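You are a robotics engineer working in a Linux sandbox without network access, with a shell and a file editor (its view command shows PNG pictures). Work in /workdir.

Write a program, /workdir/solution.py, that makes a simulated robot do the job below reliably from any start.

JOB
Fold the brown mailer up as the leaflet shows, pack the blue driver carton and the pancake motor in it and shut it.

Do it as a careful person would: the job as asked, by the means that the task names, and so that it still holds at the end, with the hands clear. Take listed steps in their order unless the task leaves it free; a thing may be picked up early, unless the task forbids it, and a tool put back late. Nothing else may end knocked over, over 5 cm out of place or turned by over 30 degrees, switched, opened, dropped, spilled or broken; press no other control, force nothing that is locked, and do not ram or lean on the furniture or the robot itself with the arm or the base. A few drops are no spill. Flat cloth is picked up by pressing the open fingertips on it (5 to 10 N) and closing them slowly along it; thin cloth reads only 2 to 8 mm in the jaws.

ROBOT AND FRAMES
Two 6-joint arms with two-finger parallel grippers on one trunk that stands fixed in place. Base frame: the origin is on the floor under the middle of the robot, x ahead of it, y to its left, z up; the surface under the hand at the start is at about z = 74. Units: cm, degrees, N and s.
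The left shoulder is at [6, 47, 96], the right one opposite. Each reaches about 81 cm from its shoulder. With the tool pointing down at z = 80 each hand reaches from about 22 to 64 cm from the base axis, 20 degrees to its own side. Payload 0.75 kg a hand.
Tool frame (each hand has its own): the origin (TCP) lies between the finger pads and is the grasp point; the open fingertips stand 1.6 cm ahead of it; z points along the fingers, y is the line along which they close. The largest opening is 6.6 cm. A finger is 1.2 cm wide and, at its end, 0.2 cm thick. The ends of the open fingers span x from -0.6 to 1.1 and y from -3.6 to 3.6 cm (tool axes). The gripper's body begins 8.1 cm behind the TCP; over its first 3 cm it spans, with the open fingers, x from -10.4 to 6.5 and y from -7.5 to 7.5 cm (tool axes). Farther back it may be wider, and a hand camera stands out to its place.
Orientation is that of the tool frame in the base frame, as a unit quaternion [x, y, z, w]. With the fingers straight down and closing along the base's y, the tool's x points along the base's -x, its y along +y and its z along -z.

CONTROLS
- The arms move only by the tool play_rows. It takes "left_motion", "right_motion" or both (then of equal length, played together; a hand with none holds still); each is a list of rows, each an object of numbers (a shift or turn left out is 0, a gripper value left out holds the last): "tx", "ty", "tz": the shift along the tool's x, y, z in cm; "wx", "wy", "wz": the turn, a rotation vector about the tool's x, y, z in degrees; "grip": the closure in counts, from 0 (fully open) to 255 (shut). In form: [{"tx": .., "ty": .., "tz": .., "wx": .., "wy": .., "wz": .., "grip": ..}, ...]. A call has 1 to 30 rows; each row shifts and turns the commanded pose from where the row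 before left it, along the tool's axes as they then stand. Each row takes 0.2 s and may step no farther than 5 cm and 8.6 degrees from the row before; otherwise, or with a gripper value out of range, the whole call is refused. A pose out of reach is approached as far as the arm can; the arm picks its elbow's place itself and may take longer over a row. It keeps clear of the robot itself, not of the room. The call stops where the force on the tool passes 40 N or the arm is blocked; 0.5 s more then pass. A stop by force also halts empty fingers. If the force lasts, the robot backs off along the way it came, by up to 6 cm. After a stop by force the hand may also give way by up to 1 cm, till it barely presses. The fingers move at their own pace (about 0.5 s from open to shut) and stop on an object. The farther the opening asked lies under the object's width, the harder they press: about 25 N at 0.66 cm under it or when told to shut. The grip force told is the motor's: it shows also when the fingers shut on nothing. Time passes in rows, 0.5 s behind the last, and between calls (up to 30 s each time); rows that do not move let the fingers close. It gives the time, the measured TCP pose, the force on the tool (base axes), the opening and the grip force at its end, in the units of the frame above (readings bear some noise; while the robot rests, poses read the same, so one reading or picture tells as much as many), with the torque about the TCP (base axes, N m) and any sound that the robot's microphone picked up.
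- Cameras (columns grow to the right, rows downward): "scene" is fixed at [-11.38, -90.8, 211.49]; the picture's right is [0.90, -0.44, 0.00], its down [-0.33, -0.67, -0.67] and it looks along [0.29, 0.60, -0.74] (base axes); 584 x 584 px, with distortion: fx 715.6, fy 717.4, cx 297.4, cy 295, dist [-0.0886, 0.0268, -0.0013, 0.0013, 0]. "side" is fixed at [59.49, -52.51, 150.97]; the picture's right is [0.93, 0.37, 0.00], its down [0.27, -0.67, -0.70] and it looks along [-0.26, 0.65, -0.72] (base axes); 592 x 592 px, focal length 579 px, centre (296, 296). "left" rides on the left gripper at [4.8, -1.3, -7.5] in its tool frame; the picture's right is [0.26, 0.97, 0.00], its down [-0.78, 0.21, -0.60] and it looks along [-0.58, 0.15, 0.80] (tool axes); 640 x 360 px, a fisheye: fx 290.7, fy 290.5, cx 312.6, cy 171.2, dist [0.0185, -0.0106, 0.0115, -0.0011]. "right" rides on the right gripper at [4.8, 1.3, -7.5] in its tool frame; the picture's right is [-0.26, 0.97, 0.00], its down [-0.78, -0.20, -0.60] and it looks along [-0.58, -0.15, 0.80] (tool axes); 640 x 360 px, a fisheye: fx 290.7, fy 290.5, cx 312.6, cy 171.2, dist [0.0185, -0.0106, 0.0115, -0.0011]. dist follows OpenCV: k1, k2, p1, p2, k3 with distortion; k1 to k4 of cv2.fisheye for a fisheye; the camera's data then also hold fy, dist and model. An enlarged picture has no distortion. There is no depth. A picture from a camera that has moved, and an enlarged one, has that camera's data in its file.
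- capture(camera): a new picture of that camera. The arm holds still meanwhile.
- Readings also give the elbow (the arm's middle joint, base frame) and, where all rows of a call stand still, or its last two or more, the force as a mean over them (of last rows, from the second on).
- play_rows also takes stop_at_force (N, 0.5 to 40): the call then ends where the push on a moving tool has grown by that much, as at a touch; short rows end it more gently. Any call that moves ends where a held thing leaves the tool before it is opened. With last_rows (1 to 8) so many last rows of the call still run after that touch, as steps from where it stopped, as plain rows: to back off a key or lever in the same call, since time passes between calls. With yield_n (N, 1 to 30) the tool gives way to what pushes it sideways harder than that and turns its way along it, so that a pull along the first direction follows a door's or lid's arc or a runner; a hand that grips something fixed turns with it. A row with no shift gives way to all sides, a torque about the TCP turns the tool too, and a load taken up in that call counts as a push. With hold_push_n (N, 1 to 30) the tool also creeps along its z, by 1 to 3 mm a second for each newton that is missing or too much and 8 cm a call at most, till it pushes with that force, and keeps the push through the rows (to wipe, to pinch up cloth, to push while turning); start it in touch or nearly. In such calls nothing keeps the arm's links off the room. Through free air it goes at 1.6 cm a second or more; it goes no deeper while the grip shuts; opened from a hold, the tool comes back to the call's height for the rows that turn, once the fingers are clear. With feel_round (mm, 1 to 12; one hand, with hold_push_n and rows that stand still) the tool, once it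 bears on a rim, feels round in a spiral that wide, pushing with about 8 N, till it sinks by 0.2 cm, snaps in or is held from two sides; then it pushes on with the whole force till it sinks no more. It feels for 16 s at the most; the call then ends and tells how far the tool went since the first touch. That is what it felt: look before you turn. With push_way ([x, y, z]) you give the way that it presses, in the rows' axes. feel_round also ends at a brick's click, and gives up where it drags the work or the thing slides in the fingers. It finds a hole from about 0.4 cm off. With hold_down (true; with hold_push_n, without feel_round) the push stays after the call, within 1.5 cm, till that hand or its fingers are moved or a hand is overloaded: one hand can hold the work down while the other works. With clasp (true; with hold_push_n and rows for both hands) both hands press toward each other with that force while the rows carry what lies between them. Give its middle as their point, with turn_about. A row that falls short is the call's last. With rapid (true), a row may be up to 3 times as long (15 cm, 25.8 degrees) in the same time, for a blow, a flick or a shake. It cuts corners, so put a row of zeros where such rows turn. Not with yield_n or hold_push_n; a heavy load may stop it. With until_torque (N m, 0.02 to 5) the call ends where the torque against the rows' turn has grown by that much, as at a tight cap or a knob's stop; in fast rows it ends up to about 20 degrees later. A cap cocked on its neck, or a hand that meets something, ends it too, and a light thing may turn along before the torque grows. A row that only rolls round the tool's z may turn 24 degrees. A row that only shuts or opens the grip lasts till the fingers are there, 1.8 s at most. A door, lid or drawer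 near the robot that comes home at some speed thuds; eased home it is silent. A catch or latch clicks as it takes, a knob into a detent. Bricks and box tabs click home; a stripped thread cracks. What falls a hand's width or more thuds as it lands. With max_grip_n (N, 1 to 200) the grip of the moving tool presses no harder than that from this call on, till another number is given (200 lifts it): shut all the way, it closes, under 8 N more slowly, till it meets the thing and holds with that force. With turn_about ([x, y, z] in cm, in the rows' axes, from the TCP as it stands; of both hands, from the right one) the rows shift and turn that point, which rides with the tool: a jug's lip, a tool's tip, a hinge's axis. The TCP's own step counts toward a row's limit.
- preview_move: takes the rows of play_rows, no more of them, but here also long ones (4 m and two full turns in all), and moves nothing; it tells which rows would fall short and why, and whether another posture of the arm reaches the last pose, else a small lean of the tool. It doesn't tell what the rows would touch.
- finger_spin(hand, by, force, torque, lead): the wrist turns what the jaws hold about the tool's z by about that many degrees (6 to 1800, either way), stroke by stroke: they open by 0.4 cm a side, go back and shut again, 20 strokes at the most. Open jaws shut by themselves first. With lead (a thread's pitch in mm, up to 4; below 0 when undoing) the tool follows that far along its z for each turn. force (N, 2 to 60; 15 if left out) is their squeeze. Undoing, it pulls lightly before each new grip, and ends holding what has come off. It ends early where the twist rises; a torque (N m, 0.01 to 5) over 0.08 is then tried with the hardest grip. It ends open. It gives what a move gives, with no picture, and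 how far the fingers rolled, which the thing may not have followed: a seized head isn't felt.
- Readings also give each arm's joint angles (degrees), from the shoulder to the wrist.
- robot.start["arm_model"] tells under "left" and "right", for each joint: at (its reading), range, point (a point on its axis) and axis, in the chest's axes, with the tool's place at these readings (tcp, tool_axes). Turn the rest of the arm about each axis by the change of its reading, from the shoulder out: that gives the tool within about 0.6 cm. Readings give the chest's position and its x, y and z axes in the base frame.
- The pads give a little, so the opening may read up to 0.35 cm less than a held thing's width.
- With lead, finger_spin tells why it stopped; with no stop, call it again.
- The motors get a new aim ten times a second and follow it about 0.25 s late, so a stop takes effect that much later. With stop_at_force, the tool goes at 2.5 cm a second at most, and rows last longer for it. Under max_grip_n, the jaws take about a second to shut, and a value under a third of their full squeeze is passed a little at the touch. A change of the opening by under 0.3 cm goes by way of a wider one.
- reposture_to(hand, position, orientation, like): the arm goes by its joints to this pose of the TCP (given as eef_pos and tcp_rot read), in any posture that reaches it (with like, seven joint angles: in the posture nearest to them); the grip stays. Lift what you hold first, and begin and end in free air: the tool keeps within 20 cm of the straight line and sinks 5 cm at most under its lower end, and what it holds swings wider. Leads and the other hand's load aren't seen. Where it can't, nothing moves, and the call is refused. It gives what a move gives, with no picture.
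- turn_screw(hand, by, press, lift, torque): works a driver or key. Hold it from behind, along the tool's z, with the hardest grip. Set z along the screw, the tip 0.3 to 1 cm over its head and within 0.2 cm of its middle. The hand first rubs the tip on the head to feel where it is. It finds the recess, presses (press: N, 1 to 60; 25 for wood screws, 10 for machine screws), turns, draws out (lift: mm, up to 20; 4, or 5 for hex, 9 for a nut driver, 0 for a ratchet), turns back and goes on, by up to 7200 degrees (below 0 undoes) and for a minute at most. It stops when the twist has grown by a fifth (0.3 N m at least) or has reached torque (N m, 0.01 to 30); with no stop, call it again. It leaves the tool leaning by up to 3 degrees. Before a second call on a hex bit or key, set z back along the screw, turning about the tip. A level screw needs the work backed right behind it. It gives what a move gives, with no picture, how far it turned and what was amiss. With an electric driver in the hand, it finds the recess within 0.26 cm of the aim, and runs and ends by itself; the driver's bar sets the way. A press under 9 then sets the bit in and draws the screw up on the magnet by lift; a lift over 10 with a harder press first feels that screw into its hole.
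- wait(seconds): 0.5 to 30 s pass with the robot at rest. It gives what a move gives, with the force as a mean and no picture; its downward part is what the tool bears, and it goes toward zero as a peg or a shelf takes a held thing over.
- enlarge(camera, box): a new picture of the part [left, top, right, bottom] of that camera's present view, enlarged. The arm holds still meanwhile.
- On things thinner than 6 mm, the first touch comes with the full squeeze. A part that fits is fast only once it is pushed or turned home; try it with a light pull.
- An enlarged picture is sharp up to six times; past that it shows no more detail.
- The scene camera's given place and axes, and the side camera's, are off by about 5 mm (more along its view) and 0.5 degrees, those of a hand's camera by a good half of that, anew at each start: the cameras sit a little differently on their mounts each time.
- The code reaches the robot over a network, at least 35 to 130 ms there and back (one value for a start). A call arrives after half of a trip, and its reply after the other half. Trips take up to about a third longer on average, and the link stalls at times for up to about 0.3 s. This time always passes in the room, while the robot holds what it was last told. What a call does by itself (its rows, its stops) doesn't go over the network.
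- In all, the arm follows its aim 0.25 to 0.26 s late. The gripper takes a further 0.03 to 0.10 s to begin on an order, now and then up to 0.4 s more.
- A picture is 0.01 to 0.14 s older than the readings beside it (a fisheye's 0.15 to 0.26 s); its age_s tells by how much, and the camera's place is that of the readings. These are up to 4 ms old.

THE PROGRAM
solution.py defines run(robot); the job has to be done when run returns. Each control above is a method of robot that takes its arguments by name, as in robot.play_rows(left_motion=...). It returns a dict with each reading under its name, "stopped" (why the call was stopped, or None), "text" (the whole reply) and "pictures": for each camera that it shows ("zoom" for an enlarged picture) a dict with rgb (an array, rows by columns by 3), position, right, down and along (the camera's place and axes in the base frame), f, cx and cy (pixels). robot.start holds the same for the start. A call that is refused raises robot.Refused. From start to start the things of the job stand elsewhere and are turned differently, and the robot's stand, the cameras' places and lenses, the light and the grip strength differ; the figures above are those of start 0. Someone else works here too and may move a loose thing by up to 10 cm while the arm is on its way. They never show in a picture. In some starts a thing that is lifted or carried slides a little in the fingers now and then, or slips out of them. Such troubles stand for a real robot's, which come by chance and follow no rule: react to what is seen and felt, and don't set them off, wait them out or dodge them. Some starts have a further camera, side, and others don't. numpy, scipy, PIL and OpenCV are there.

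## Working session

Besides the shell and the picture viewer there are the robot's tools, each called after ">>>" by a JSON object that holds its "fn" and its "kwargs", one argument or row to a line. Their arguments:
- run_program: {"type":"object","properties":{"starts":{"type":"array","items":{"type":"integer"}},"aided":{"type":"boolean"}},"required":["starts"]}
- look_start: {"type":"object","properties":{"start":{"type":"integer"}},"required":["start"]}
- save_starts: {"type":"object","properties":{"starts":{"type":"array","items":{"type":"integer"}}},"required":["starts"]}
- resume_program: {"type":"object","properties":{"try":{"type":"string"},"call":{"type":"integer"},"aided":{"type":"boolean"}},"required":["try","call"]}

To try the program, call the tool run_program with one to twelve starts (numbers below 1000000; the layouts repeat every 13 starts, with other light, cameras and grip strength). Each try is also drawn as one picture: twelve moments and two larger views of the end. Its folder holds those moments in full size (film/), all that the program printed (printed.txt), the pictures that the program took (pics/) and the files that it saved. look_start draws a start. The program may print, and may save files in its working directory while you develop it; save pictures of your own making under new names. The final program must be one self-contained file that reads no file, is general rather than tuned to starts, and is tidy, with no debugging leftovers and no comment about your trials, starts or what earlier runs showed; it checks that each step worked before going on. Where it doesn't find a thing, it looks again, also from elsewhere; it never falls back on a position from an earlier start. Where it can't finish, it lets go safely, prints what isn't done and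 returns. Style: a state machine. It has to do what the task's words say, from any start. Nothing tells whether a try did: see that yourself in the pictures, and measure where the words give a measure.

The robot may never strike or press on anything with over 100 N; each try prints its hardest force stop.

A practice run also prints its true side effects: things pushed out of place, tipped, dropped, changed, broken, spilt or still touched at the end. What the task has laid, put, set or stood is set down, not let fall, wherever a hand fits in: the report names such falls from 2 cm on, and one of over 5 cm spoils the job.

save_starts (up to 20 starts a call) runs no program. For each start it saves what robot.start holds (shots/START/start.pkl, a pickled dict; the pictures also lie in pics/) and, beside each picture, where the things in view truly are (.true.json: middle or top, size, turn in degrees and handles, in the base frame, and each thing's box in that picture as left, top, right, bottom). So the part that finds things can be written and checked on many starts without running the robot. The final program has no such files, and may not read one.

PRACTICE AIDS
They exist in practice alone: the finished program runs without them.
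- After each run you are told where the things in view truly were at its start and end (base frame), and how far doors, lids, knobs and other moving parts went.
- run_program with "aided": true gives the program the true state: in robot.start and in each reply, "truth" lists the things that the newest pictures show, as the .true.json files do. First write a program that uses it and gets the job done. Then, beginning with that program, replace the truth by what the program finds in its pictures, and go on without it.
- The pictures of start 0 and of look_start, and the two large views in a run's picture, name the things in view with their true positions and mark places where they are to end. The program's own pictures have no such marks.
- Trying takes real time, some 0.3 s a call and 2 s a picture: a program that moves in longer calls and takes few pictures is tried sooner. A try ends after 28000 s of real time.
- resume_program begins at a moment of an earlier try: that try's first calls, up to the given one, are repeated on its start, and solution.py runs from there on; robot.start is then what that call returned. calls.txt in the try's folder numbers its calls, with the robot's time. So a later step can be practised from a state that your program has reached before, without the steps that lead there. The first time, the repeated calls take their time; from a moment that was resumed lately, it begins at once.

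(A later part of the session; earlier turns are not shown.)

View /workdir/pics/a.png

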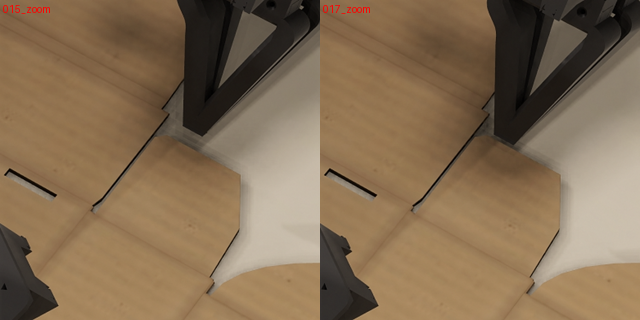

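```bash
cd /workdir; ls; ls dev src runs; cat src/00_head.py; cat src/10_arm.py
```

```text
dev
pics
runs
shots
solution.py
src
start0
dev:
L.py
b.sh
cal_all.pkl
calfix.py
cam.py
dbg.py
e1.py
e2.py
e3.py
e4.py
e5.py
kin.py
lib0.py
lib1.py
m.py
model.py
o.sh
proj.py
t1.py
t2.py
t3.py
t4.py
t5.py

runs:
002_start5
003_start5
004_start6
005_start6
005_start7
006_start7
007_start7
008_start7
009_start7

src:
00_head.py
10_arm.py
import cv2
import numpy as np
from scipy.spatial.transform import Rotation

TABLE = 74.0
HANDS = ("left", "right")
SIGN = {"left": 1, "right": -1}
OPEN, SHUT = 0, 255


class Trouble(Exception):
    """A step did not work out."""


# ---------------------------------------------------------------- geometry

def vec(*a):
    return np.array(a, float)


def unit(v):
    v = np.asarray(v, float)
    return v / np.linalg.norm(v)


def turn(v):
    """Rotation matrix of a rotation vector in degrees."""
    return cv2.Rodrigues(np.radians(np.asarray(v, float)))[0]


def turn_of(R):
    return np.degrees(Rotation.from_matrix(R).as_rotvec())


def rx(a):
    return turn((a, 0, 0))


def ry(a):
    return turn((0, a, 0))


def rz(a):
    return turn((0, 0, a))


def cos(a):
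    return np.cos(np.radians(a))


def sin(a):
    return np.sin(np.radians(a))


def wrap(a):
    return (a + 180) % 360 - 180


def skew(v):
    return np.array([[0, -v[2], v[1]], [v[2], 0, -v[0]], [-v[1], v[0], 0]])


DOWN = np.diag([-1.0, 1.0, -1.0])
UP = vec(0, 0, 1)


# ---------------------------------------------------------------- the arms

UPPER_ARM, FOREARM, HAND, KINK = 30.594, 30.0, 20.0, 11.31
LIMITS = np.array([[-175, -104, 2, -175, -105, -175], [175, 70, 178, 175, 126, 175]], float)


def shoulder(hand):
    return vec(6, 47 * SIGN[hand], 96)


def links(hand, q):
    """TCP pose, joint axes and points on these axes for joint angles q."""
    m = -SIGN[hand]
    waist = rz(m * q[0])
    fore = waist @ ry(q[1] + q[2])
    rolled = fore @ rz(m * q[3])
    R = rolled @ ry(q[4]) @ rz(m * q[5])
    top = shoulder(hand)
    elbow = top + UPPER_ARM * waist @ vec(sin(q[1] + KINK), 0, cos(q[1] + KINK))
    wrist = elbow + FOREARM * fore[:, 2]
    axes = np.array([m * UP, waist[:, 1], waist[:, 1], m * fore[:, 2], rolled[:, 1], m * R[:, 2]])
    return wrist + HAND * R[:, 2], R, axes, np.array([top, top, elbow, wrist, wrist, wrist])


def forward(hand, q):
    return links(hand, q)[:2]


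def inverse(hand, p, R, near=None):
    m = -SIGN[hand]
    w = p - HAND * R[:, 2] - shoulder(hand)
    heading = np.degrees(np.arctan2(w[1], w[0]))
    bend = np.arccos(np.clip((w @ w - UPPER_ARM ** 2 - FOREARM ** 2) / (2 * UPPER_ARM * FOREARM), -1, 1))
    lean = np.arctan2(np.hypot(w[0], w[1]), w[2]) - np.arctan2(FOREARM * np.sin(bend), UPPER_ARM + FOREARM * np.cos(bend))
    lean, bend = np.degrees(lean) - KINK, np.degrees(bend) + KINK
    M = (rz(heading) @ ry(lean + bend)).T @ R
    a, b, c = np.degrees([np.arctan2(M[1, 2], M[0, 2]), np.arccos(np.clip(M[2, 2], -1, 1)), np.arctan2(M[2, 1], -M[2, 0])])
    if near is None:
        return vec(m * heading, lean, bend, m * a, b, m * c)
    both = [vec(m * heading, lean, bend, m * (a + k), s * b, m * (c + k)) for k, s in ((0, 1), (180, -1))]
    for q in both:
        q[[3, 5]] = near[[3, 5]] + wrap(q[[3, 5]] - near[[3, 5]])
    return min(both, key=lambda q: np.abs(q - near).sum())


def jacobian(hand, q):
    """TCP shift (cm) and turn (degrees) per degree of each joint."""
    p, _, axes, points = links(hand, q)
    return np.vstack([np.radians(np.cross(axes, p - points)).T, axes.T])


def weight(hand, q):
    """Rough torque of gravity on each joint, in N m."""
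    _, R, axes, pts = links(hand, q)
    masses = ((0.8, 0.25 * pts[0] + 0.75 * pts[2], 2), (0.9, (pts[2] + pts[3]) / 2, 3), (1.0, pts[3] + 8 * R[:, 2], 5))
    torque = np.zeros(6)
    for kg, at, n in masses:
        torque[:n] -= 0.0981 * kg * np.cross(axes[:n], at - pts[:n])[:, 2]
    return torque


def true_pose(hand, q, cal):
    """Where the tool really is for joint readings q. cal: joint offsets, camera mount, flex, base."""
    p, R = forward(hand, q + joint_error(hand, q, cal))
    Q = turn(cal[18:21])
    return shoulder(hand) + Q @ (p - shoulder(hand)) + cal[15:18], Q @ R


def joint_error(hand, q, cal):
    return cal[:6] + weight(hand, q) * vec(0, cal[12], cal[13], cal[14], cal[14], 0)


class Arm:
    """One arm: its calibration, and a learnt model of how its soft joints trail their command."""

    def __init__(self, hand, reading):
        self.hand = hand
        self.cal = np.zeros(21)
        self.read(reading)
        self.lag = vec(0.1, 0.17, 0.23, 0.21, 0.27, 0.1, 0.08, 0.055, 0.14, 0.065, 0.45)
        self.cov = np.diag(np.r_[np.zeros(6), np.full(6, 0.06), 0.015, 0.02, 0.02, 0.03, 0.2] ** 2)
        self.way = np.zeros(6)
        self.run = np.zeros(6)
        self.restart(forward(hand, self.q - self.trail(self.q) @ self.lag), 0.5)

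    def read(self, reading):
        self.tcp = vec(*reading[self.hand + "_eef_pos"]), Rotation.from_quat(reading[self.hand + "_tcp_rot"]).as_matrix()
        self.q = inverse(self.hand, *self.tcp, vec(*reading[self.hand + "_joint angles"])[[0, 1, 3, 4, 5, 6]])
        self.gap = reading[self.hand + "_finger_gap"]
        self.force = vec(*reading[self.hand + "_wrist_force"])

    @property
    def pose(self):
        return true_pose(self.hand, self.q, self.cal)

    def restart(self, command, doubt):
        """Take up a commanded pose that is known only to within doubt."""
        self.command, self.goal, self.q_goal = command, self.pose, self.q
        self.cov[:6] = 0
        self.cov[:, :6] = 0
        self.cov[:6, :6] = np.eye(6) * doubt ** 2
        self.run[:] = 0

    def joints(self, p, R, near):
        """The joint readings at which the tool really has this pose."""
        Q, top = turn(self.cal[18:21]), shoulder(self.hand)
        q = inverse(self.hand, top + Q.T @ (p - self.cal[15:18] - top), Q.T @ R, near)
        return q - joint_error(self.hand, q, self.cal)

    def trail(self, q):
        """Joint lag as a linear function of self.lag: friction, its growth with load, and sag."""
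        g = weight(self.hand, q)
        M = np.zeros((6, 11))
        M[:, :6] = -np.diag(self.way)
        M[1, 6], M[2, 7] = -self.way[1] * abs(g[1]), -self.way[2] * abs(g[2])
        M[1, 8], M[2, 9], M[3, 10], M[4, 10] = g[1:5]
        return M

    def row(self, p, R):
        """The row that brings the tool to this true pose, with the lag made up for."""
        q = self.joints(p, R, self.q_goal)
        step = q - self.q_goal
        self.way = np.clip(self.way + step / 0.08, -1, 1)
        self.run = np.where(step * self.run < 0, 0, self.run) + step
        self.goal, self.q_goal = (p, R), q
        (p0, R0), (p1, R1) = self.command, forward(self.hand, q - self.trail(q) @ self.lag)
        shift, spin = R0.T @ (p1 - p0), turn_of(R0.T @ R1)
        shift, spin = shift / max(1, np.linalg.norm(shift) / 4.95), spin / max(1, np.linalg.norm(spin) / 8.5)
        self.command = p0 + R0 @ shift, R0 @ turn(spin)
        carry = np.eye(17)
        carry[:3, 3:6] = -np.radians(skew(R0 @ shift))
        self.cov = carry @ self.cov @ carry.T
        return dict(zip(("tx", "ty", "tz", "wx", "wy", "wz"), map(float, np.r_[shift, spin])))

    def learn(self):
        """Kalman update of the commanded pose and the lag from a reading taken in free air."""
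        q = inverse(self.hand, *self.command, self.q)
        M, J = self.trail(q), jacobian(self.hand, self.q)
        p, R = forward(self.hand, q + M @ self.lag)
        miss = np.r_[self.tcp[0] - p, turn_of(self.tcp[1] @ R.T)]
        if np.linalg.norm(miss[:3]) > 1.5:
            return
        H = np.hstack([np.eye(6), J @ M])
        spread = np.where(np.abs(self.run) > 0.3, 0.14, 0.4)
        noise = J @ np.diag(spread ** 2) @ J.T + np.diag(vec(0.02, 0.02, 0.02, 0.08, 0.08, 0.08) ** 2)
        self.cov[:6, :6] += np.eye(6) * 0.02 ** 2
        K = self.cov @ H.T @ np.linalg.inv(H @ self.cov @ H.T + noise)
        x = K @ miss
        self.cov = (np.eye(17) - K @ H) @ self.cov
        self.command = self.command[0] + x[:3], turn(x[3:6]) @ self.command[1]
        self.lag = self.lag + x[6:]


class Rig:
    """Both arms. A waypoint is (position, orientation) or (position, orientation, grip), in true poses."""

    def __init__(self, robot):
        self.robot = robot
        self.arms = {hand: Arm(hand, robot.start) for hand in HANDS}
        self.heard = ""

    def call(self, name, **arguments):
        reply = getattr(self.robot, name)(**arguments)
        if "left_eef_pos" in reply:
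            for arm in self.arms.values():
                arm.read(reply)
        self.heard += " ".join(line for line in reply["text"].split("\n") if "click" in line)
        return reply

    def move(self, paths, speed=3.0, free=False, rest=0, **options):
        """Play waypoint lists, in step for both hands. free: it ends in the air, so the lag can be learnt."""
        paths = {hand: path if isinstance(path, list) else [path] for hand, path in paths.items()}
        tracks = {hand: [self.arms[hand].goal + (None,)] for hand in paths}
        legs = max(map(len, paths.values()))
        for i in range(legs):
            ends = {hand: path[min(i, len(path) - 1)] for hand, path in paths.items()}
            shifts = {hand: ends[hand][0] - tracks[hand][-1][0] for hand in paths}
            spins = {hand: turn_of(tracks[hand][-1][1].T @ ends[hand][1]) for hand in paths}
            length = max(max(np.linalg.norm(shifts[h]) / speed, np.linalg.norm(spins[h]) / min(6.5, 2 + 3 * speed)) for h in paths)
            shares = list(np.linspace(0, 1, max(1, int(np.ceil(length))) + 1)[1:])
            if free and i == legs - 1 and speed > 1 and length > 0.5:
                shares[-1:] = [1 - k / len(shares) for k in (0.35, 0.12, 0)]
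            for hand, end in ends.items():
                p, R = tracks[hand][-1][:2]
                grip = end[2] if len(end) > 2 else None
                tracks[hand] += [(p + s * shifts[hand], R @ turn(s * spins[hand]), grip) for s in shares]
        tracks = {hand: track[1:] + track[-1:] * rest for hand, track in tracks.items()}
        for first in range(0, len(next(iter(tracks.values()))), 30):
            motion = {hand + "_motion": [dict(self.arms[hand].row(p, R), **({} if grip is None else {"grip": int(grip)}))
                                         for p, R, grip in track[first:first + 30]] for hand, track in tracks.items()}
            reply = self.call("play_rows", **motion, **options)
            if reply["stopped"]:
                for hand in paths:
                    self.arms[hand].restart(self.arms[hand].tcp, 0.3)
                return reply["stopped"]
        if free:
            for hand in paths:
                self.arms[hand].learn()
        return None
```

```bash
cd /workdir; cat dev/dbg.py; cat dev/proj.py; cat dev/calfix.py; cat dev/e4.py; cat dev/b.sh dev/o.sh dev/m.py
```

```text
import pickle, time, builtins
np.set_printoptions(precision=2,suppress=True,linewidth=200)
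_out=open('out.txt','w')
def print(*a): _out.write(' '.join(map(str,a))+'\n'); _out.flush()
SHORT={'front wall':'F','back wall':'B','lid':'lid','tuck flap':'tuck'}
for s_ in HANDS:
    for a_,b_ in (('front ear','fe'),('back ear','be'),('outer wall','o'),('wall top','t'),('inner wall','i'),('lid wing','w')): SHORT[s_+' '+a_]=s_[0].upper()+b_
class DRig(Rig):
    def __init__(s,robot,start=None):
        Rig.__init__(s,robot); s.T={}; s.n=0; s.log=[]
        if start:
            for h,a in s.arms.items(): a.cal=np.array(CALFIX[(start,h)]); a.goal=a.pose
        s.cams={c:{k:v for k,v in p.items() if k!='rgb'} for c,p in robot.start['pictures'].items()}
        s.note(robot.start)
    def note(s,r):
        s.fresh={t['name'].replace('brown mailer ',''):t for t in r.get('truth',[])}; s.T.update(s.fresh); s.t=r.get('time_s',getattr(s,'t',0))
    def call(s,name,**k):
        r=Rig.call(s,name,**k); s.n+=1; s.note(r)
        if r['stopped']: print('STOP',s.n,r['stopped'][:110])
        for l in r['text'].split('\n'):
            if 'sound' in l or 'click' in l or 'thud' in l or 'short' in l or 'heard' in l: print('   NOTE',s.n,l[:200])
        return r
    def go(s,left=None,right=None,v=3,**k):
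        P={h:p for h,p in(('left',left),('right',right)) if p}
        for h,p in P.items():
            for w in (p if isinstance(p,list) else [p]):
                q=s.arms[h].joints(w[0],w[1],s.arms[h].q); d=np.linalg.norm(w[0]-20*w[1][:,2]-shoulder(h))
                if d>60.2 or (q<LIMITS[0]+2).any() or (q>LIMITS[1]-2).any(): print('LIMIT',h,w[0],q.round(),round(d,1))
        return s.move(P,v,**k)
    def angles(s):
        m=s.T.get('brown mailer')
        if not m: return ''
        return f"box {m['centre']} {m['yaw']+90} t{m['tilt']} "+' '.join(f"{SHORT[n]}={t['now']:.0f}" for n,t in sorted(s.fresh.items()) if 'now' in t and abs(t['now'])>=.5)
    def show(s,tag,hs=HANDS,ang=False):
        print(f'[{s.n}] {tag}',*[f'| {h[0]} e={s.arms[h].pose[0]-s.arms[h].goal[0]} F={s.arms[h].force.round().astype(int)}' for h in hs],'| '+s.angles() if ang else '')
    def look(s,tag,cam='scene',hs=HANDS):
        s.call('capture',camera=cam); s.show(tag,hs,True)
    def zoom(s,cam,P,half,tag=None,hs=()):
        c=s.cams[cam]; u,v=project(c,P); k=half*c['f']/np.linalg.norm(P-c['position'])
        r=s.call('enlarge',camera=cam,box=[int(max(0,u-k)),int(max(0,v-k)),int(min(583,u+k)),int(min(583,v+k))])
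        if tag: s.show(tag,hs,True)
        return r
    def box(s):
        m=s.T['brown mailer']; return vec(*m['centre'][:2],74.),rz(m['yaw']+90)
    def warm(s):
        for x,y,z,t in ((32,30,90,0),(40,16,86,30),(30,22,94,20),(36,24,86,30)):
            s.go(left=(vec(x,y+5,z),rx(-t)@DOWN,SHUT),right=(vec(x,-y+5,z),rx(t)@DOWN,SHUT),free=True)
        s.show('warm')
def at(P,R,tip,*g): return (np.asarray(P,float)-R@tip,R,*g)
TIP=vec(0,0,1.6)
def project(p, P):
    P=np.asarray(P,float); d=P-np.asarray(p['position'])
    x=d@np.asarray(p['right']); y=d@np.asarray(p['down']); z=d@np.asarray(p['along'])
    m=p.get('model')
    if m=='fisheye':
        r=np.hypot(x,y)+1e-12; th=np.arctan2(r,z); k=p['dist']; t2=th*th
        td=th*(1+t2*(k[0]+t2*(k[1]+t2*(k[2]+t2*k[3]))))
        a=x/r*td; b=y/r*td
    else:
        a=x/z; b=y/z
        if m=='radial':
            k1,k2,p1,p2,k3=p['dist']; r2=a*a+b*b; g=1+r2*(k1+r2*(k2+r2*k3))
            a,b=a*g+2*p1*a*b+p2*(r2+2*a*a), b*g+p1*(r2+2*b*b)+2*p2*a*b
    return np.stack([p['f']*a+p['cx'], p.get('fy',p['f'])*b+p['cy']],-1)
CALFIX={(6, 'left'): [-0.258, -0.896, -0.244, 1.313, -0.475, 2.464, 0.042, 0.162, -0.064, -0.069, 0.184, -0.028, 0.039, -0.046, 0.048, -0.236, 0.149, 0.138, 0.253, 0.815, 0.007], (6, 'right'): [-1.458, -0.498, -0.79, 4.721, -0.98, 0.6, 0.293, -0.015, -0.629, 0.061, -0.204, -0.005, 0.023, 0.095, 0.155, -0.572, -0.372, -0.101, 0.307, 0.491, -0.041], (7, 'left'): [0.718, -0.491, -0.011, -1.62, 1.362, 1.109, -0.201, -0.004, -0.263, -0.201, 0.037, -0.017, 0.021, 0.008, -0.005, 0.631, -0.174, -0.009, 0.119, 0.33, -0.02], (7, 'right'): [0.543, -0.284, 0.596, -2.086, -0.334, 0.301, 0.043, 0.244, -0.415, -0.151, 0.101, 0.009, 0.027, 0.009, -0.128, 0.079, 0.315, 0.005, -0.395, -0.412, 0.015]}
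def run(robot):
    g=DRig(robot,7); c,B=g.box(); W=lambda *p: c+B@vec(*p); g.warm()
    Rr=rz(-25)@rx(35)@DOWN; Rl=B@rx(-30)@DOWN; tip=TIP
    g.go(left=at(W(8.7,18,8),Rl,tip,255),right=at(W(9,-2,6),Rr,TIP,255),free=True); g.show('above')
    g.go(left=at(W(8.7,17,1),Rl,tip),right=at(W(9,-2,1),Rr,TIP),free=True); g.show('near')
    g.go(right=at(W(9,-2,-.8),Rr,TIP),v=.5); g.look('hold')
    c,B=g.box()
    def arc(th,r,off=0): return at(W(8.7,9.48+r*cos(th)+off*sin(th),.15+r*sin(th)-off*cos(th)),Rl,tip)
    g.go(left=[at(W(8.7,15.7,.8),Rl,tip),at(W(8.7,15.7,-.1),Rl,tip)],v=.4); g.show('down')
    g.go(left=at(W(8.7,14.8,-.1),Rl,tip),v=.3); g.show('butt')
    g.go(left=[arc(t,5.3) for t in (0,5,10,15,20,25,30)],v=.3); g.zoom('scene',W(8,12,2),7,'30',HANDS)
    g.go(left=[arc(35,5.2,.2),arc(45,4.8,.4)],v=.3); g.zoom('scene',W(8,12,2),7,'45',HANDS)
    if g.T['left back ear']['now']<20: return
    now=45
    for th in (70,90,110,130,150):
        g.go(left=[arc(t,4.8,.4) for t in np.linspace(now,th,8)],v=1); g.zoom('scene',W(8,12,2),7,f'at {th}',('left',))
        now=max(25,th-70)
        g.go(left=[arc(t,4.8,.4) for t in np.linspace(th,now,6)],v=1); g.zoom('scene',W(8,12,2),7,f'back to {now}')
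    g.call('wait',seconds=20); g.look('20 s')
#!/bin/bash
cd /workdir; cat src/00_head.py src/10_arm.py dev/proj.py dev/calfix.py dev/dbg.py "$@" > solution.py
#!/bin/bash
cd /workdir; d=$(ls -d runs/* | tail -1); cat $d/out.txt; tail -5 $d/printed.txt; python3 dev/m.py - "${1:--}" ${2:-400}; date +%T
import sys,glob
from PIL import Image, ImageDraw
run=sorted(glob.glob('/workdir/runs/*'))[-1] if sys.argv[1]=='-' else glob.glob(f'/workdir/runs/{sys.argv[1]}*')[0]
fs=[f for f in sorted(glob.glob(run+'/pics/*.png')) if not f.split('/')[-1].startswith('000')]
if len(sys.argv)>2 and sys.argv[2]!='-': fs=eval('fs['+sys.argv[2]+']')
S=int(sys.argv[3]) if len(sys.argv)>3 else 400
C=min(len(fs),max(1,1600//S)); W=Image.new('RGB',(C*S,((len(fs)-1)//C+1)*S))
for i,f in enumerate(fs):
    im=Image.open(f).convert('RGB'); im.thumbnail((S,S)); ImageDraw.Draw(im).text((3,3),f.split('/')[-1][:-4],fill=(255,0,0)); W.paste(im,((i%C)*S,(i//C)*S))
W.save('/workdir/pics/a.png'); print(run,len(fs))
```

```bash
cd /workdir; cat dev/model.py; cat dev/t1.py; cat dev/t3.py; cat dev/e3.py
```

```text
TABLE=74.0; CARD=0.3
def _panels():
    P={}
    def add(n,parent,piv,axis,out,hinges): P[n]=dict(parent=parent,piv=A(*piv,0),axis=A(*axis,0),out=np.array(out,float),hinges=hinges)
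    add('floor',None,(0,0),(0,0),[(-5.9,-9.83),(5.9,-9.83),(5.9,9.83),(-5.9,9.83)],(0,1,2,3))
    add('F','floor',(-5.9,0),(0,1),[(-5.9,-9.48),(-5.9,9.48),(-12.19,9.48),(-12.19,1.05),(-11.45,.74),(-11.14,0),(-11.45,-.74),(-12.19,-1.05),(-12.19,-9.48)],(0,1,8))
    add('B','floor',(5.9,0),(0,-1),[(5.9,-9.48),(12.23,-9.48),(12.23,9.48),(5.9,9.48)],(0,1,2,3))
    add('lid','B',(12.23,0),(0,-1),[(12.23,-8.72),(23.65,-8.72),(23.65,8.72),(12.23,8.72)],(0,1,2,3))
    add('tuck','lid',(23.65,0),(0,-1),[(23.65,-8.27),(27.4,-8.27),(28.4,-8.0),(29.1,-7.3),(29.38,-6.3),(29.38,6.3),(29.1,7.3),(28.4,8.0),(27.4,8.27),(23.65,8.27)],(9,))
    for S,m in (('L',1),('R',-1)):
        side=lambda pts:[(u,m*v) for u,v in pts]
        ear=[(6.23,9.48),(12.03,9.48),(11.82,12.55),(10.4,15.08),(6.65,15.08),(6.23,14.62)]
        add(S+'fe','F',(-9,m*9.48),(m,0),side([(-u,v) for u,v in ear]),(0,))
        add(S+'be','B',(9,m*9.48),(m,0),side(ear),(0,))
        add(S+'o','floor',(0,m*9.83),(m,0),side([(-6.05,9.83),(6.05,9.83),(6.05,16.14),(-6.05,16.14)]),(0,2))
        add(S+'t',S+'o',(0,m*16.14),(m,0),side([(-5.68,16.14),(5.68,16.14),(5.68,16.82),(-5.68,16.82)]),(0,2))
        add(S+'i',S+'t',(0,m*16.82),(m,0),side([(-5.68,16.82),(5.68,16.82),(5.35,23.0),(4.28,23.0),(4.1,23.33),(2.2,23.33),(2.03,23.0),(-2.03,23.0),(-2.2,23.33),(-4.1,23.33),(-4.28,23.0),(-5.35,23.0)]),(0,))
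        add(S+'w','lid',(18,m*8.72),(m,0),side([(12.48,8.72),(23.07,8.72),(21.15,14.15),(17.35,14.15),(15.4,12.9),(13.8,11.5),(12.8,10.05)]),(0,))
    return P
PANELS=_panels(); HINGES=[n for n in PANELS if n!='floor']
def chain(n): return [] if n=='floor' else chain(PANELS[n]['parent'])+[n]
class Mailer:
    def __init__(s,x,y,yaw,ang=None):
        s.pose=A(x,y,yaw); s.ang={n:0. for n in HINGES}; s.ang.update(ang or {})
    def copy(s): return Mailer(*s.pose,s.ang)
    def frames(s):
        F={'floor':(Rz(s.pose[2]),A(s.pose[0],s.pose[1],TABLE+CARD/2))}
        for n in HINGES:
            p=PANELS[n]; R,t=F[p['parent']]; Q=rv(p['axis']*s.ang[n]); F[n]=(R@Q,t+R@(p['piv']-Q@p['piv']))
        return F
def inside(poly,q):
    x,y=q[:,0,None],q[:,1,None]; a,b=poly,np.roll(poly,-1,0)
    c=((a[:,1]>y)!=(b[:,1]>y))&(x<(b[:,0]-a[:,0])*(y-a[:,1])/(b[:,1]-a[:,1]+1e-12)+a[:,0])
    return c.sum(1)%2==1
def rim(n,step):
    p=PANELS[n]; o=p['out']; pts=[]
    for i in range(len(o)):
        a,b=o[i],o[(i+1)%len(o)]; L=np.linalg.norm(b-a)
        if L<.8: continue
        t=(b-a)/L; nn=A(t[1],-t[0])
        if inside(o,((a+b)/2+.05*nn)[None])[0]: nn=-nn
        k=max(1,int((L-.4)/step))
        for f in (np.arange(k)+.5)/k: pts.append([*(a+t*(.2+f*(L-.4))),*t,*nn,i in p['hinges']])
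    return np.array(pts) if pts else np.zeros((0,7))
RIMS={n:rim(n,.6) for n in PANELS}
def draw(pic,M,col=(0,255,0),img=None):
    img=pic['rgb'].copy() if img is None else img
    for n,(R,t) in M.frames().items():
        o=PANELS[n]['out']; o=np.vstack([o,o[:1]]); o=np.vstack([np.linspace(a,b,8) for a,b in zip(o[:-1],o[1:])])
        side=np.sign((pic['position']-t)@R[:,2])
        P=np.c_[o,np.full(len(o),side*CARD/2)]@R.T+t
        if ((P-pic['position'])@pic['along']).min()<-3: continue
        cv2.polylines(img,[(project(pic,P)*16).round().astype(np.int32)],False,col,1,cv2.LINE_AA,4)
    return img
def moved(pic,d,about):
    Q=rv(d[3:]); p=dict(pic); p['position']=about+d[:3]+Q@(pic['position']-about)
    for k in ('right','down','along'): p[k]=Q@pic[k]
    return p
import sys; sys.path.insert(0,'/workdir/dev')
exec(open('/workdir/dev/lib1.py').read()+open('/workdir/dev/kin.py').read()+open('/workdir/dev/model.py').read())
from PIL import Image
def bil(im,q): return cv2.remap(im,q[...,0].astype(np.float32),q[...,1].astype(np.float32),cv2.INTER_LINEAR,borderValue=0)
def fitcam(pic,M,about):
    rgb=pic['rgb'].astype(np.float32); br=(rgb[...,0]-rgb[...,2])/(rgb[...,0]+rgb[...,2]+25)
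    lum=rgb.mean(2); tb=np.median(br[(lum>np.percentile(lum,80))&(br<.17)])
    f=np.clip((br-tb-.03)/.14,0,1).astype(np.float32)
    dark=cv2.dilate(cv2.morphologyEx(((lum<75)&(f<.5)).astype(np.uint8),cv2.MORPH_OPEN,np.ones((7,7))),np.ones((7,7))).astype(np.float32)
    F=M.frames(); P=[];T=[];N=[]
    for n,(R,t) in F.items():
        r=RIMS[n]; r=r[r[:,6]==0]
        if not len(r): continue
        free=np.ones(len(r),bool)
        for k in PANELS: free&=~inside(PANELS[k]['out'],r[:,:2]+.5*r[:,4:6])
        r=r[free]; z=np.zeros((len(r),1))
        P.append(np.c_[r[:,:2],z+CARD/2]@R.T+t);T.append(np.c_[r[:,2:4],z]@R.T);N.append(np.c_[r[:,4:6],z]@R.T)
    P,T,N=map(np.vstack,(P,T,N)); d=np.zeros(6); H,W=f.shape
    for rad in (30,30,20,14,10,6,4,3,3):
        c=moved(pic,d,about); q=project(c,P); t=project(c,P+.05*T)-q; n=np.c_[t[:,1],-t[:,0]]; n/=np.linalg.norm(n,axis=1)[:,None]
        n*=np.sign(((project(c,P+.05*N)-q)*n).sum(1))[:,None]
        k=np.arange(-rad-3,rad+3.1,.5); Q=q[:,None]+n[:,None]*k[None,:,None]; pr=bil(f,Q); dk=bil(dark,Q)
        g=np.array([pr[:,i-4:i].mean(1)-pr[:,i+1:i+5].mean(1) for i in range(6,len(k)-6)]).T*(dk[:,6:-6]<.5); kk=k[6:-6]
        j=(g*(1-.3*np.abs(kk)/rad)).argmax(1); gm=g[np.arange(len(j)),j]; wg=np.clip(g-.7*gm[:,None],0,None)*(np.abs(kk-kk[j][:,None])<2.5); e=(wg*kk).sum(1)/(wg.sum(1)+1e-9)
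        ok=(gm>.35)&(q[:,0]>5)&(q[:,0]<W-5)&(q[:,1]>5)&(q[:,1]<H-5)
        if pic.get('model')=='fisheye': ok&=np.hypot(q[:,0]-pic['cx'],q[:,1]-pic['cy'])<305
        J=np.array([((project(moved(pic,d+.01*np.eye(6)[i],about),P)-q)*n).sum(1)/.01 for i in range(6)]).T[ok]; e=e[ok]; x=np.zeros(6); pw=np.diag(1/A(1,1,1,4,4,4)**2)
        for it in range(5):
            sg=max(.5,rad/5); w=1/(1+((e-J@x)/sg)**2)/sg**2
            Hs=J.T@(J*w[:,None])+pw; x=np.linalg.solve(Hs,J.T@(w*e)-pw@d)
        d=d+x
    return d,ok.sum(),np.median(np.abs(e-J@x)),np.sqrt(np.diag(np.linalg.inv(Hs)))
if __name__=='__main__':
  ims=[];ALL={}
  for run,Ms in (('005_start6',[(31.0,6.8,4.2),(31.25,6.5,4.2)]),('005_start7',[(30.1,9.2,10.2),(30.2,9.0,10.2)])):
    out=pickle.load(open(f'/workdir/runs/{run}/cal.pkl','rb')); ALL[run]=out
    for o in out:
        if 'pic' not in o: continue
        M=Mailer(*Ms[o['h']!='left']); ab=o['meas'][0] if 'meas' in o else A(35,8,74)
        d,n,e,sd=fitcam(o['pic'],M,ab); o['d']=d;o['sd']=sd
        R=o['meas'][1] if 'meas' in o else np.eye(3)
        print(o['h'][:2],o.get('q',A(0)).round(),d,'tool',R.T@d[:3],(R.T@d[3:]).round(1),n,round(e,2),sd[:3].max().round(2))
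        ims.append(draw(moved(o['pic'],d,ab),M)[:360,:640])
  pickle.dump(ALL,open('/workdir/dev/cal_all.pkl','wb'))
  Image.fromarray(np.vstack([np.hstack([ims[1],ims[7]]),np.hstack([ims[29],ims[41]])])).save('/workdir/pics/a.png')
exec(open('/workdir/dev/t2.py').read().split("for name,use")[0])
CAL={}
for run,out in ALL.items():
    for h in HS:
        O=[o for o in out if o['h']==h and 'd' in o]; Tc=[o for o in out if o['h']==h and 'touch' in o]
        for o in O+Tc: o['qq']=ik(h,*o['meas'],o['q']); o['g']=grav(h,o['qq'])
        def true(x,o):
            p,R=fk(h,o['qq']+x[:6]+o['g']*A(0,x[12],x[13],x[14],x[14],0)); Q=rv(x[18:21]); return SH[h]+Q@(p-SH[h])+x[15:18],Q@R
        def low(p,R): return min((p+R@A(a,b,1.6))[2] for a in(-.6,.6) for b in(-.2,.2))
        zt=[74.3]*7 if h=='left' else [74.3,74.3,74.3,74.3,74.3,74,74] if run[-1]=='6' else [74,74.3,74.3,74.3,74.3,74,74]
        if h=='right' and run[-1]=='6': zt[6]=None
        def res(x,raw=False):
            r=[]
            for o in O:
                p,R=true(x,o); p0,R0=o['meas']
                pc=p+R@x[6:9]; Rc=R@rv(x[9:12])
                r.append(np.r_[pc-p0-o['d'][:3],rotvec(Rc@R0.T@rv(o['d'][3:]).T)])
            t=np.array([low(*true(x,o))-z for o,z in zip(Tc,zt) if z])
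            if raw: return np.array(r),t
            return np.r_[(np.array(r)/A(.05,.05,.05,.12,.12,.12)).ravel(),t/.05,x[6:9]/.3,x[9:12]/.3,x[:6]/3,x[12:15]/.2,x[15:18]/.5,x[18:]/.5]
        x=least_squares(res,np.zeros(21)).x; r,t=res(x,True); print(run,h,x,'\n',np.sqrt((r**2).mean(0)),t); CAL[(int(run[-1]),h)]=x.round(3).tolist()
open('/workdir/dev/calfix.py','w').write('CALFIX='+repr(CAL)+'\n')
def run(robot):
    g=Rig(robot); c,B=g.box()
    park={'left':(A(36,36,100),DOWN,0),'right':(A(36,-36,100),DOWN,0)}
    g.go(**park); out=[]
    for h in HS:
        m=1 if h=='left' else -1
        for (x,y,z,tilt,yaw,pitch) in [(28,14,95,0,0,0),(28,5,88,10,0,0),(28,-3,88,30,0,0),(28,20,88,30,0,0),(28,20,84,55,0,0),(30,6,84,55,0,0),(32,20,90,0,-80,0),(34,8,86,20,-80,0),(36,0,86,20,80,0),(42,10,90,20,0,-25),(26,10,88,15,0,25),(28,14,95,0,0,0)]:
            R=Rx(-m*tilt)@Ry(-pitch)@Rz(m*yaw)@DOWN
            g.go(**{h:(A(x,m*y+(4 if h=='right' else 6),z),R,0)},still=1); g.show('pose',(h,))
            r=g.call('capture',camera=h); out.append(dict(h=h,pic=r['pictures'][h],q=g.q(h),meas=g.meas(h)))
        for (x,y,tilt) in [(33,15,0),(33,5,0),(33,0,15),(33,5,30),(33,15,45),(45,15,15),(28,20,0)]:
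            R=Rx(-m*tilt)@DOWN
            g.go(**{h:[at([x,m*y+(3 if h=='left' else 0),79],R,TIP,255),at([x,m*y+(3 if h=='left' else 0),75.3],R,TIP,255)]})
            g.go(**{h:at([x,m*y+(3 if h=='left' else 0),72.5],R,TIP,255)},v=.2,stop_at_force=8)
            p,Rm=g.meas(h); print('touch',h,x,y,tilt,p+Rm@TIP,g.r[h+'_wrist_force'])
            out.append(dict(h=h,touch=p+Rm@TIP,q=g.q(h),meas=g.meas(h)))
            g.go(**{h:(p+[0,0,4],R)})
        g.go(**{h:[(p+[0,0,10],R),park[h]]})
    r=g.call('capture',camera='scene'); out.append(dict(h='scene',pic=r['pictures']['scene']))
    r=g.call('capture',camera='side'); out.append(dict(h='side',pic=r['pictures']['side']))
    pickle.dump(out,open('cal.pkl','wb')); g.save()
```

View /workdir/start0/pics/000_scene.png

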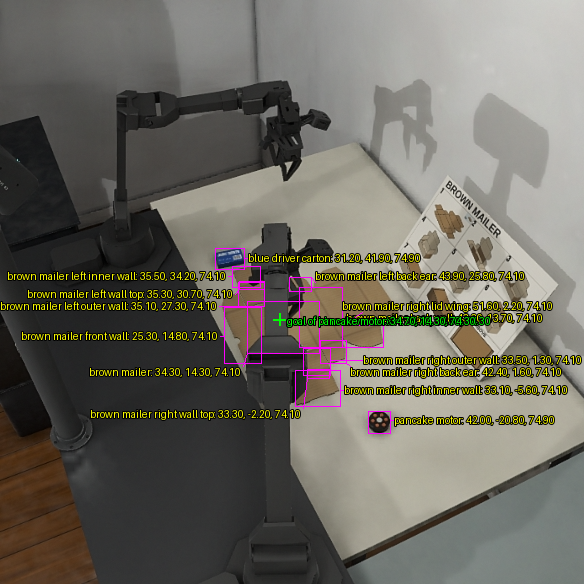

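View /workdir/start0/pics/000_side.png

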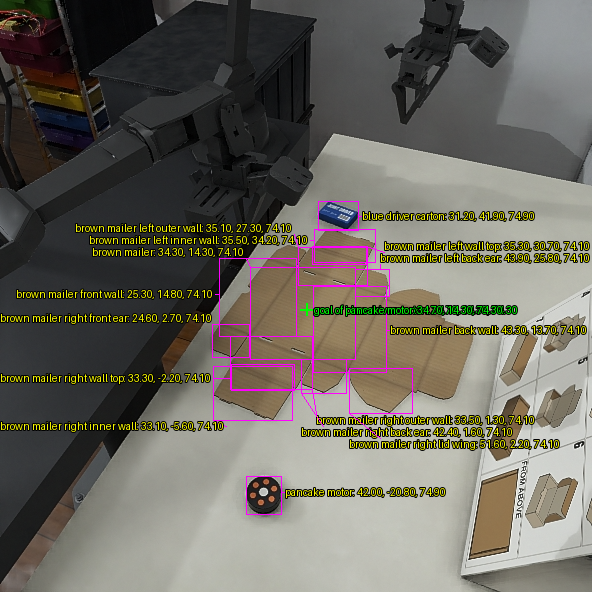

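```bash
cd /workdir; cat runs/009_start7/out.txt; cat runs/006_start7/out.txt; cat dev/e5.py; ls pics; cat runs/009_start7/calls.txt
```

```text
[4] warm | l e=[-0.01 -0.11  0.12] F=[-5  2  2] | r e=[-0.06 -0.    0.04] F=[-2 -1  2] 
[5] above | l e=[-0.02 -0.06 -0.03] F=[ 1 -1  3] | r e=[-0.11 -0.13 -0.01] F=[-6 -8  2] 
[6] near | l e=[0.03 0.03 0.08] F=[-4  2  4] | r e=[0.01 0.08 0.14] F=[-3 -7  3] 
[8] hold | l e=[ 0.03  0.02 -0.01] F=[-4  3  4] | r e=[0.2  0.46 1.06] F=[ -6 -10  11] | box [30.3, 9.7, 74.2] 10.0 t0 
[9] down | l e=[ 0.  -0.   0.2] F=[-9  8 16] | r e=[0.29 0.57 1.07] F=[-4 -7 10] 
[10] butt | l e=[-0.13  0.86  0.2 ] F=[-19  17  24] | r e=[0.3  0.57 1.06] F=[-2 -4  9] 
[12] 30 | l e=[-0.01  0.01  0.08] F=[-1  0 -5] | r e=[0.29 0.6  1.07] F=[-2 -4  9] | box [30.4, 9.8, 74.2] 10.0 t0 Lbe=1
[14] 45 | l e=[ 0.   -0.01  0.08] F=[ 1  1 -5] | r e=[0.29 0.6  1.07] F=[-3 -4 10] | box [30.5, 9.8, 74.2] 10.0 t0 Lbe=1
[1] above | l e=[-0.   -0.23  0.09] F=[ 1. -1.  2.] g=6.61 | r e=[ 0.01 -0.15 -0.02] F=[1. 0. 3.] g=0.0 | box [30.1, 9.2, 74.1] 10.0 tilt 0 
[2] near | l e=[0.4  0.02 0.02] F=[-2. -0.  4.] g=6.61 | r e=[-0.03 -0.01  0.09] F=[ 1. -1.  3.] g=0.0 | box [30.1, 9.2, 74.1] 10.0 tilt 0 
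[4] down | l e=[ 0.48 -0.05  0.19] F=[-3.  1.  4.] g=6.61 | r e=[0.14 0.28 0.62] F=[-6. -8.  9.] g=0.0 | box [30.2, 9.5, 74.1] 10.0 tilt 0 
[6] in 23.5 | l e=[ 0.64 -0.11  0.17] F=[-0.  2. -0.] g=6.61 | r e=[0.16 0.32 0.61] F=[-4. -6.  8.] g=0.0 | box [30.2, 9.6, 74.1] 10.0 tilt 0 
[8] in 22.8 | l e=[0.82 0.36 0.08] F=[-4. 11. -2.] g=6.61 | r e=[0.37 0.23 0.64] F=[-3. -8.  8.] g=0.0 | box [30.4, 9.4, 74.1] 10.0 tilt 0 
[10] in 22.3 | l e=[0.8  0.54 0.07] F=[-4. 10. -6.] g=6.61 | r e=[0.56 0.12 0.62] F=[ -4. -10.  11.] g=0.0 | box [30.7, 9.1, 74.1] 11.0 tilt 0 
[12] up 22.2 | l e=[0.56 0.37 0.07] F=[ 2.  7. -8.] g=6.61 | r e=[0.68 0.06 0.61] F=[-2. -8.  8.] g=0.0 | box [30.7, 8.9, 74.1] 11.0 tilt 0 Li=1 Lo=1 Lt=1
[14] up 22 | l e=[0.39 0.45 0.05] F=[ 0.  8. -8.] g=6.61 | r e=[0.7  0.06 0.6 ] F=[-2. -7.  8.] g=0.0 | box [30.7, 8.9, 74.1] 12.0 tilt 0 Li=2 Lo=1 Lt=2
[16] up 21 | l e=[0.45 0.67 0.02] F=[-2. 12. -5.] g=6.61 | r e=[ 1.05 -0.09  0.63] F=[-3. -8.  9.] g=0.0 | box [31.1, 8.3, 74.1] 12.0 tilt 0 Li=6 Lt=6
[18] up 19 | l e=[ 0.84  0.82 -0.01] F=[-4. 13. -4.] g=6.61 | r e=[ 1.63 -0.37  0.62] F=[ 0. -8.  9.] g=0.0 | box [32.0, 6.6, 74.1] 12.0 tilt 0 Li=9 Lt=8
def run(robot):
    g=Rig(robot); g.BIAS=np.zeros(6); g.LAG=np.zeros(6); D=[]
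    g.go(left=(A(36,30,100),DOWN,0),right=(A(36,-30,100),DOWN,0))
    for (x,y,z,tilt,yaw,pitch) in [(32,30,88,0,0,0),(32,13,84,0,0,0),(44,14,84,30,0,0),(30,20,86,55,0,0),(50,35,90,0,-60,0),(40,12,90,40,0,-20),(32,30,88,0,0,0)]:
        q={}
        for h,m in zip(HS,(1,-1)): q[h]=ik(h,A(x,m*y,z),Rx(-m*tilt)@Ry(-pitch)@Rz(m*yaw)@DOWN,g.q(h))
        S=A(1,1,-1,1,1,1)
        g.go(**{h:fk(h,q[h]-3*S) for h in HS})
        for a,b,n in ((-3,0,6),(0,1,1),(1,3,1),(3,0,6),(0,-.5,1),(-.5,-1,1),(-1,-3,1),(-3,0,1)):
            g.go(**{h:[fk(h,q[h]+S*t) for t in np.linspace(a,b,n+1)[1:]] for h in HS},v=4.5,w=8)
            for h in HS: D.append((h,(x,y,z,tilt),(a,b,n),g.q(h)-(q[h]+S*b),grav(h,q[h])))
    for h in HS:
        for d in D:
            if d[0]==h: print(h[0],d[1],d[2],(d[3]*S).round(1),d[4][1:3].round(1))
    pickle.dump(D,open('fr.pkl','wb'))
a.png
all_scene.png
leaf.png
rect.png
1 3.1 s play_rows
2 5.3 s play_rows
3 7.3 s play_rows
4 9.3 s play_rows
5 12.4 s play_rows
6 14.0 s play_rows
7 15.4 s play_rows
8 15.5 s capture
9 17.4 s play_rows
10 18.8 s play_rows
11 22.0 s play_rows
12 22.1 s enlarge
13 23.5 s play_rows
14 23.6 s enlarge
```

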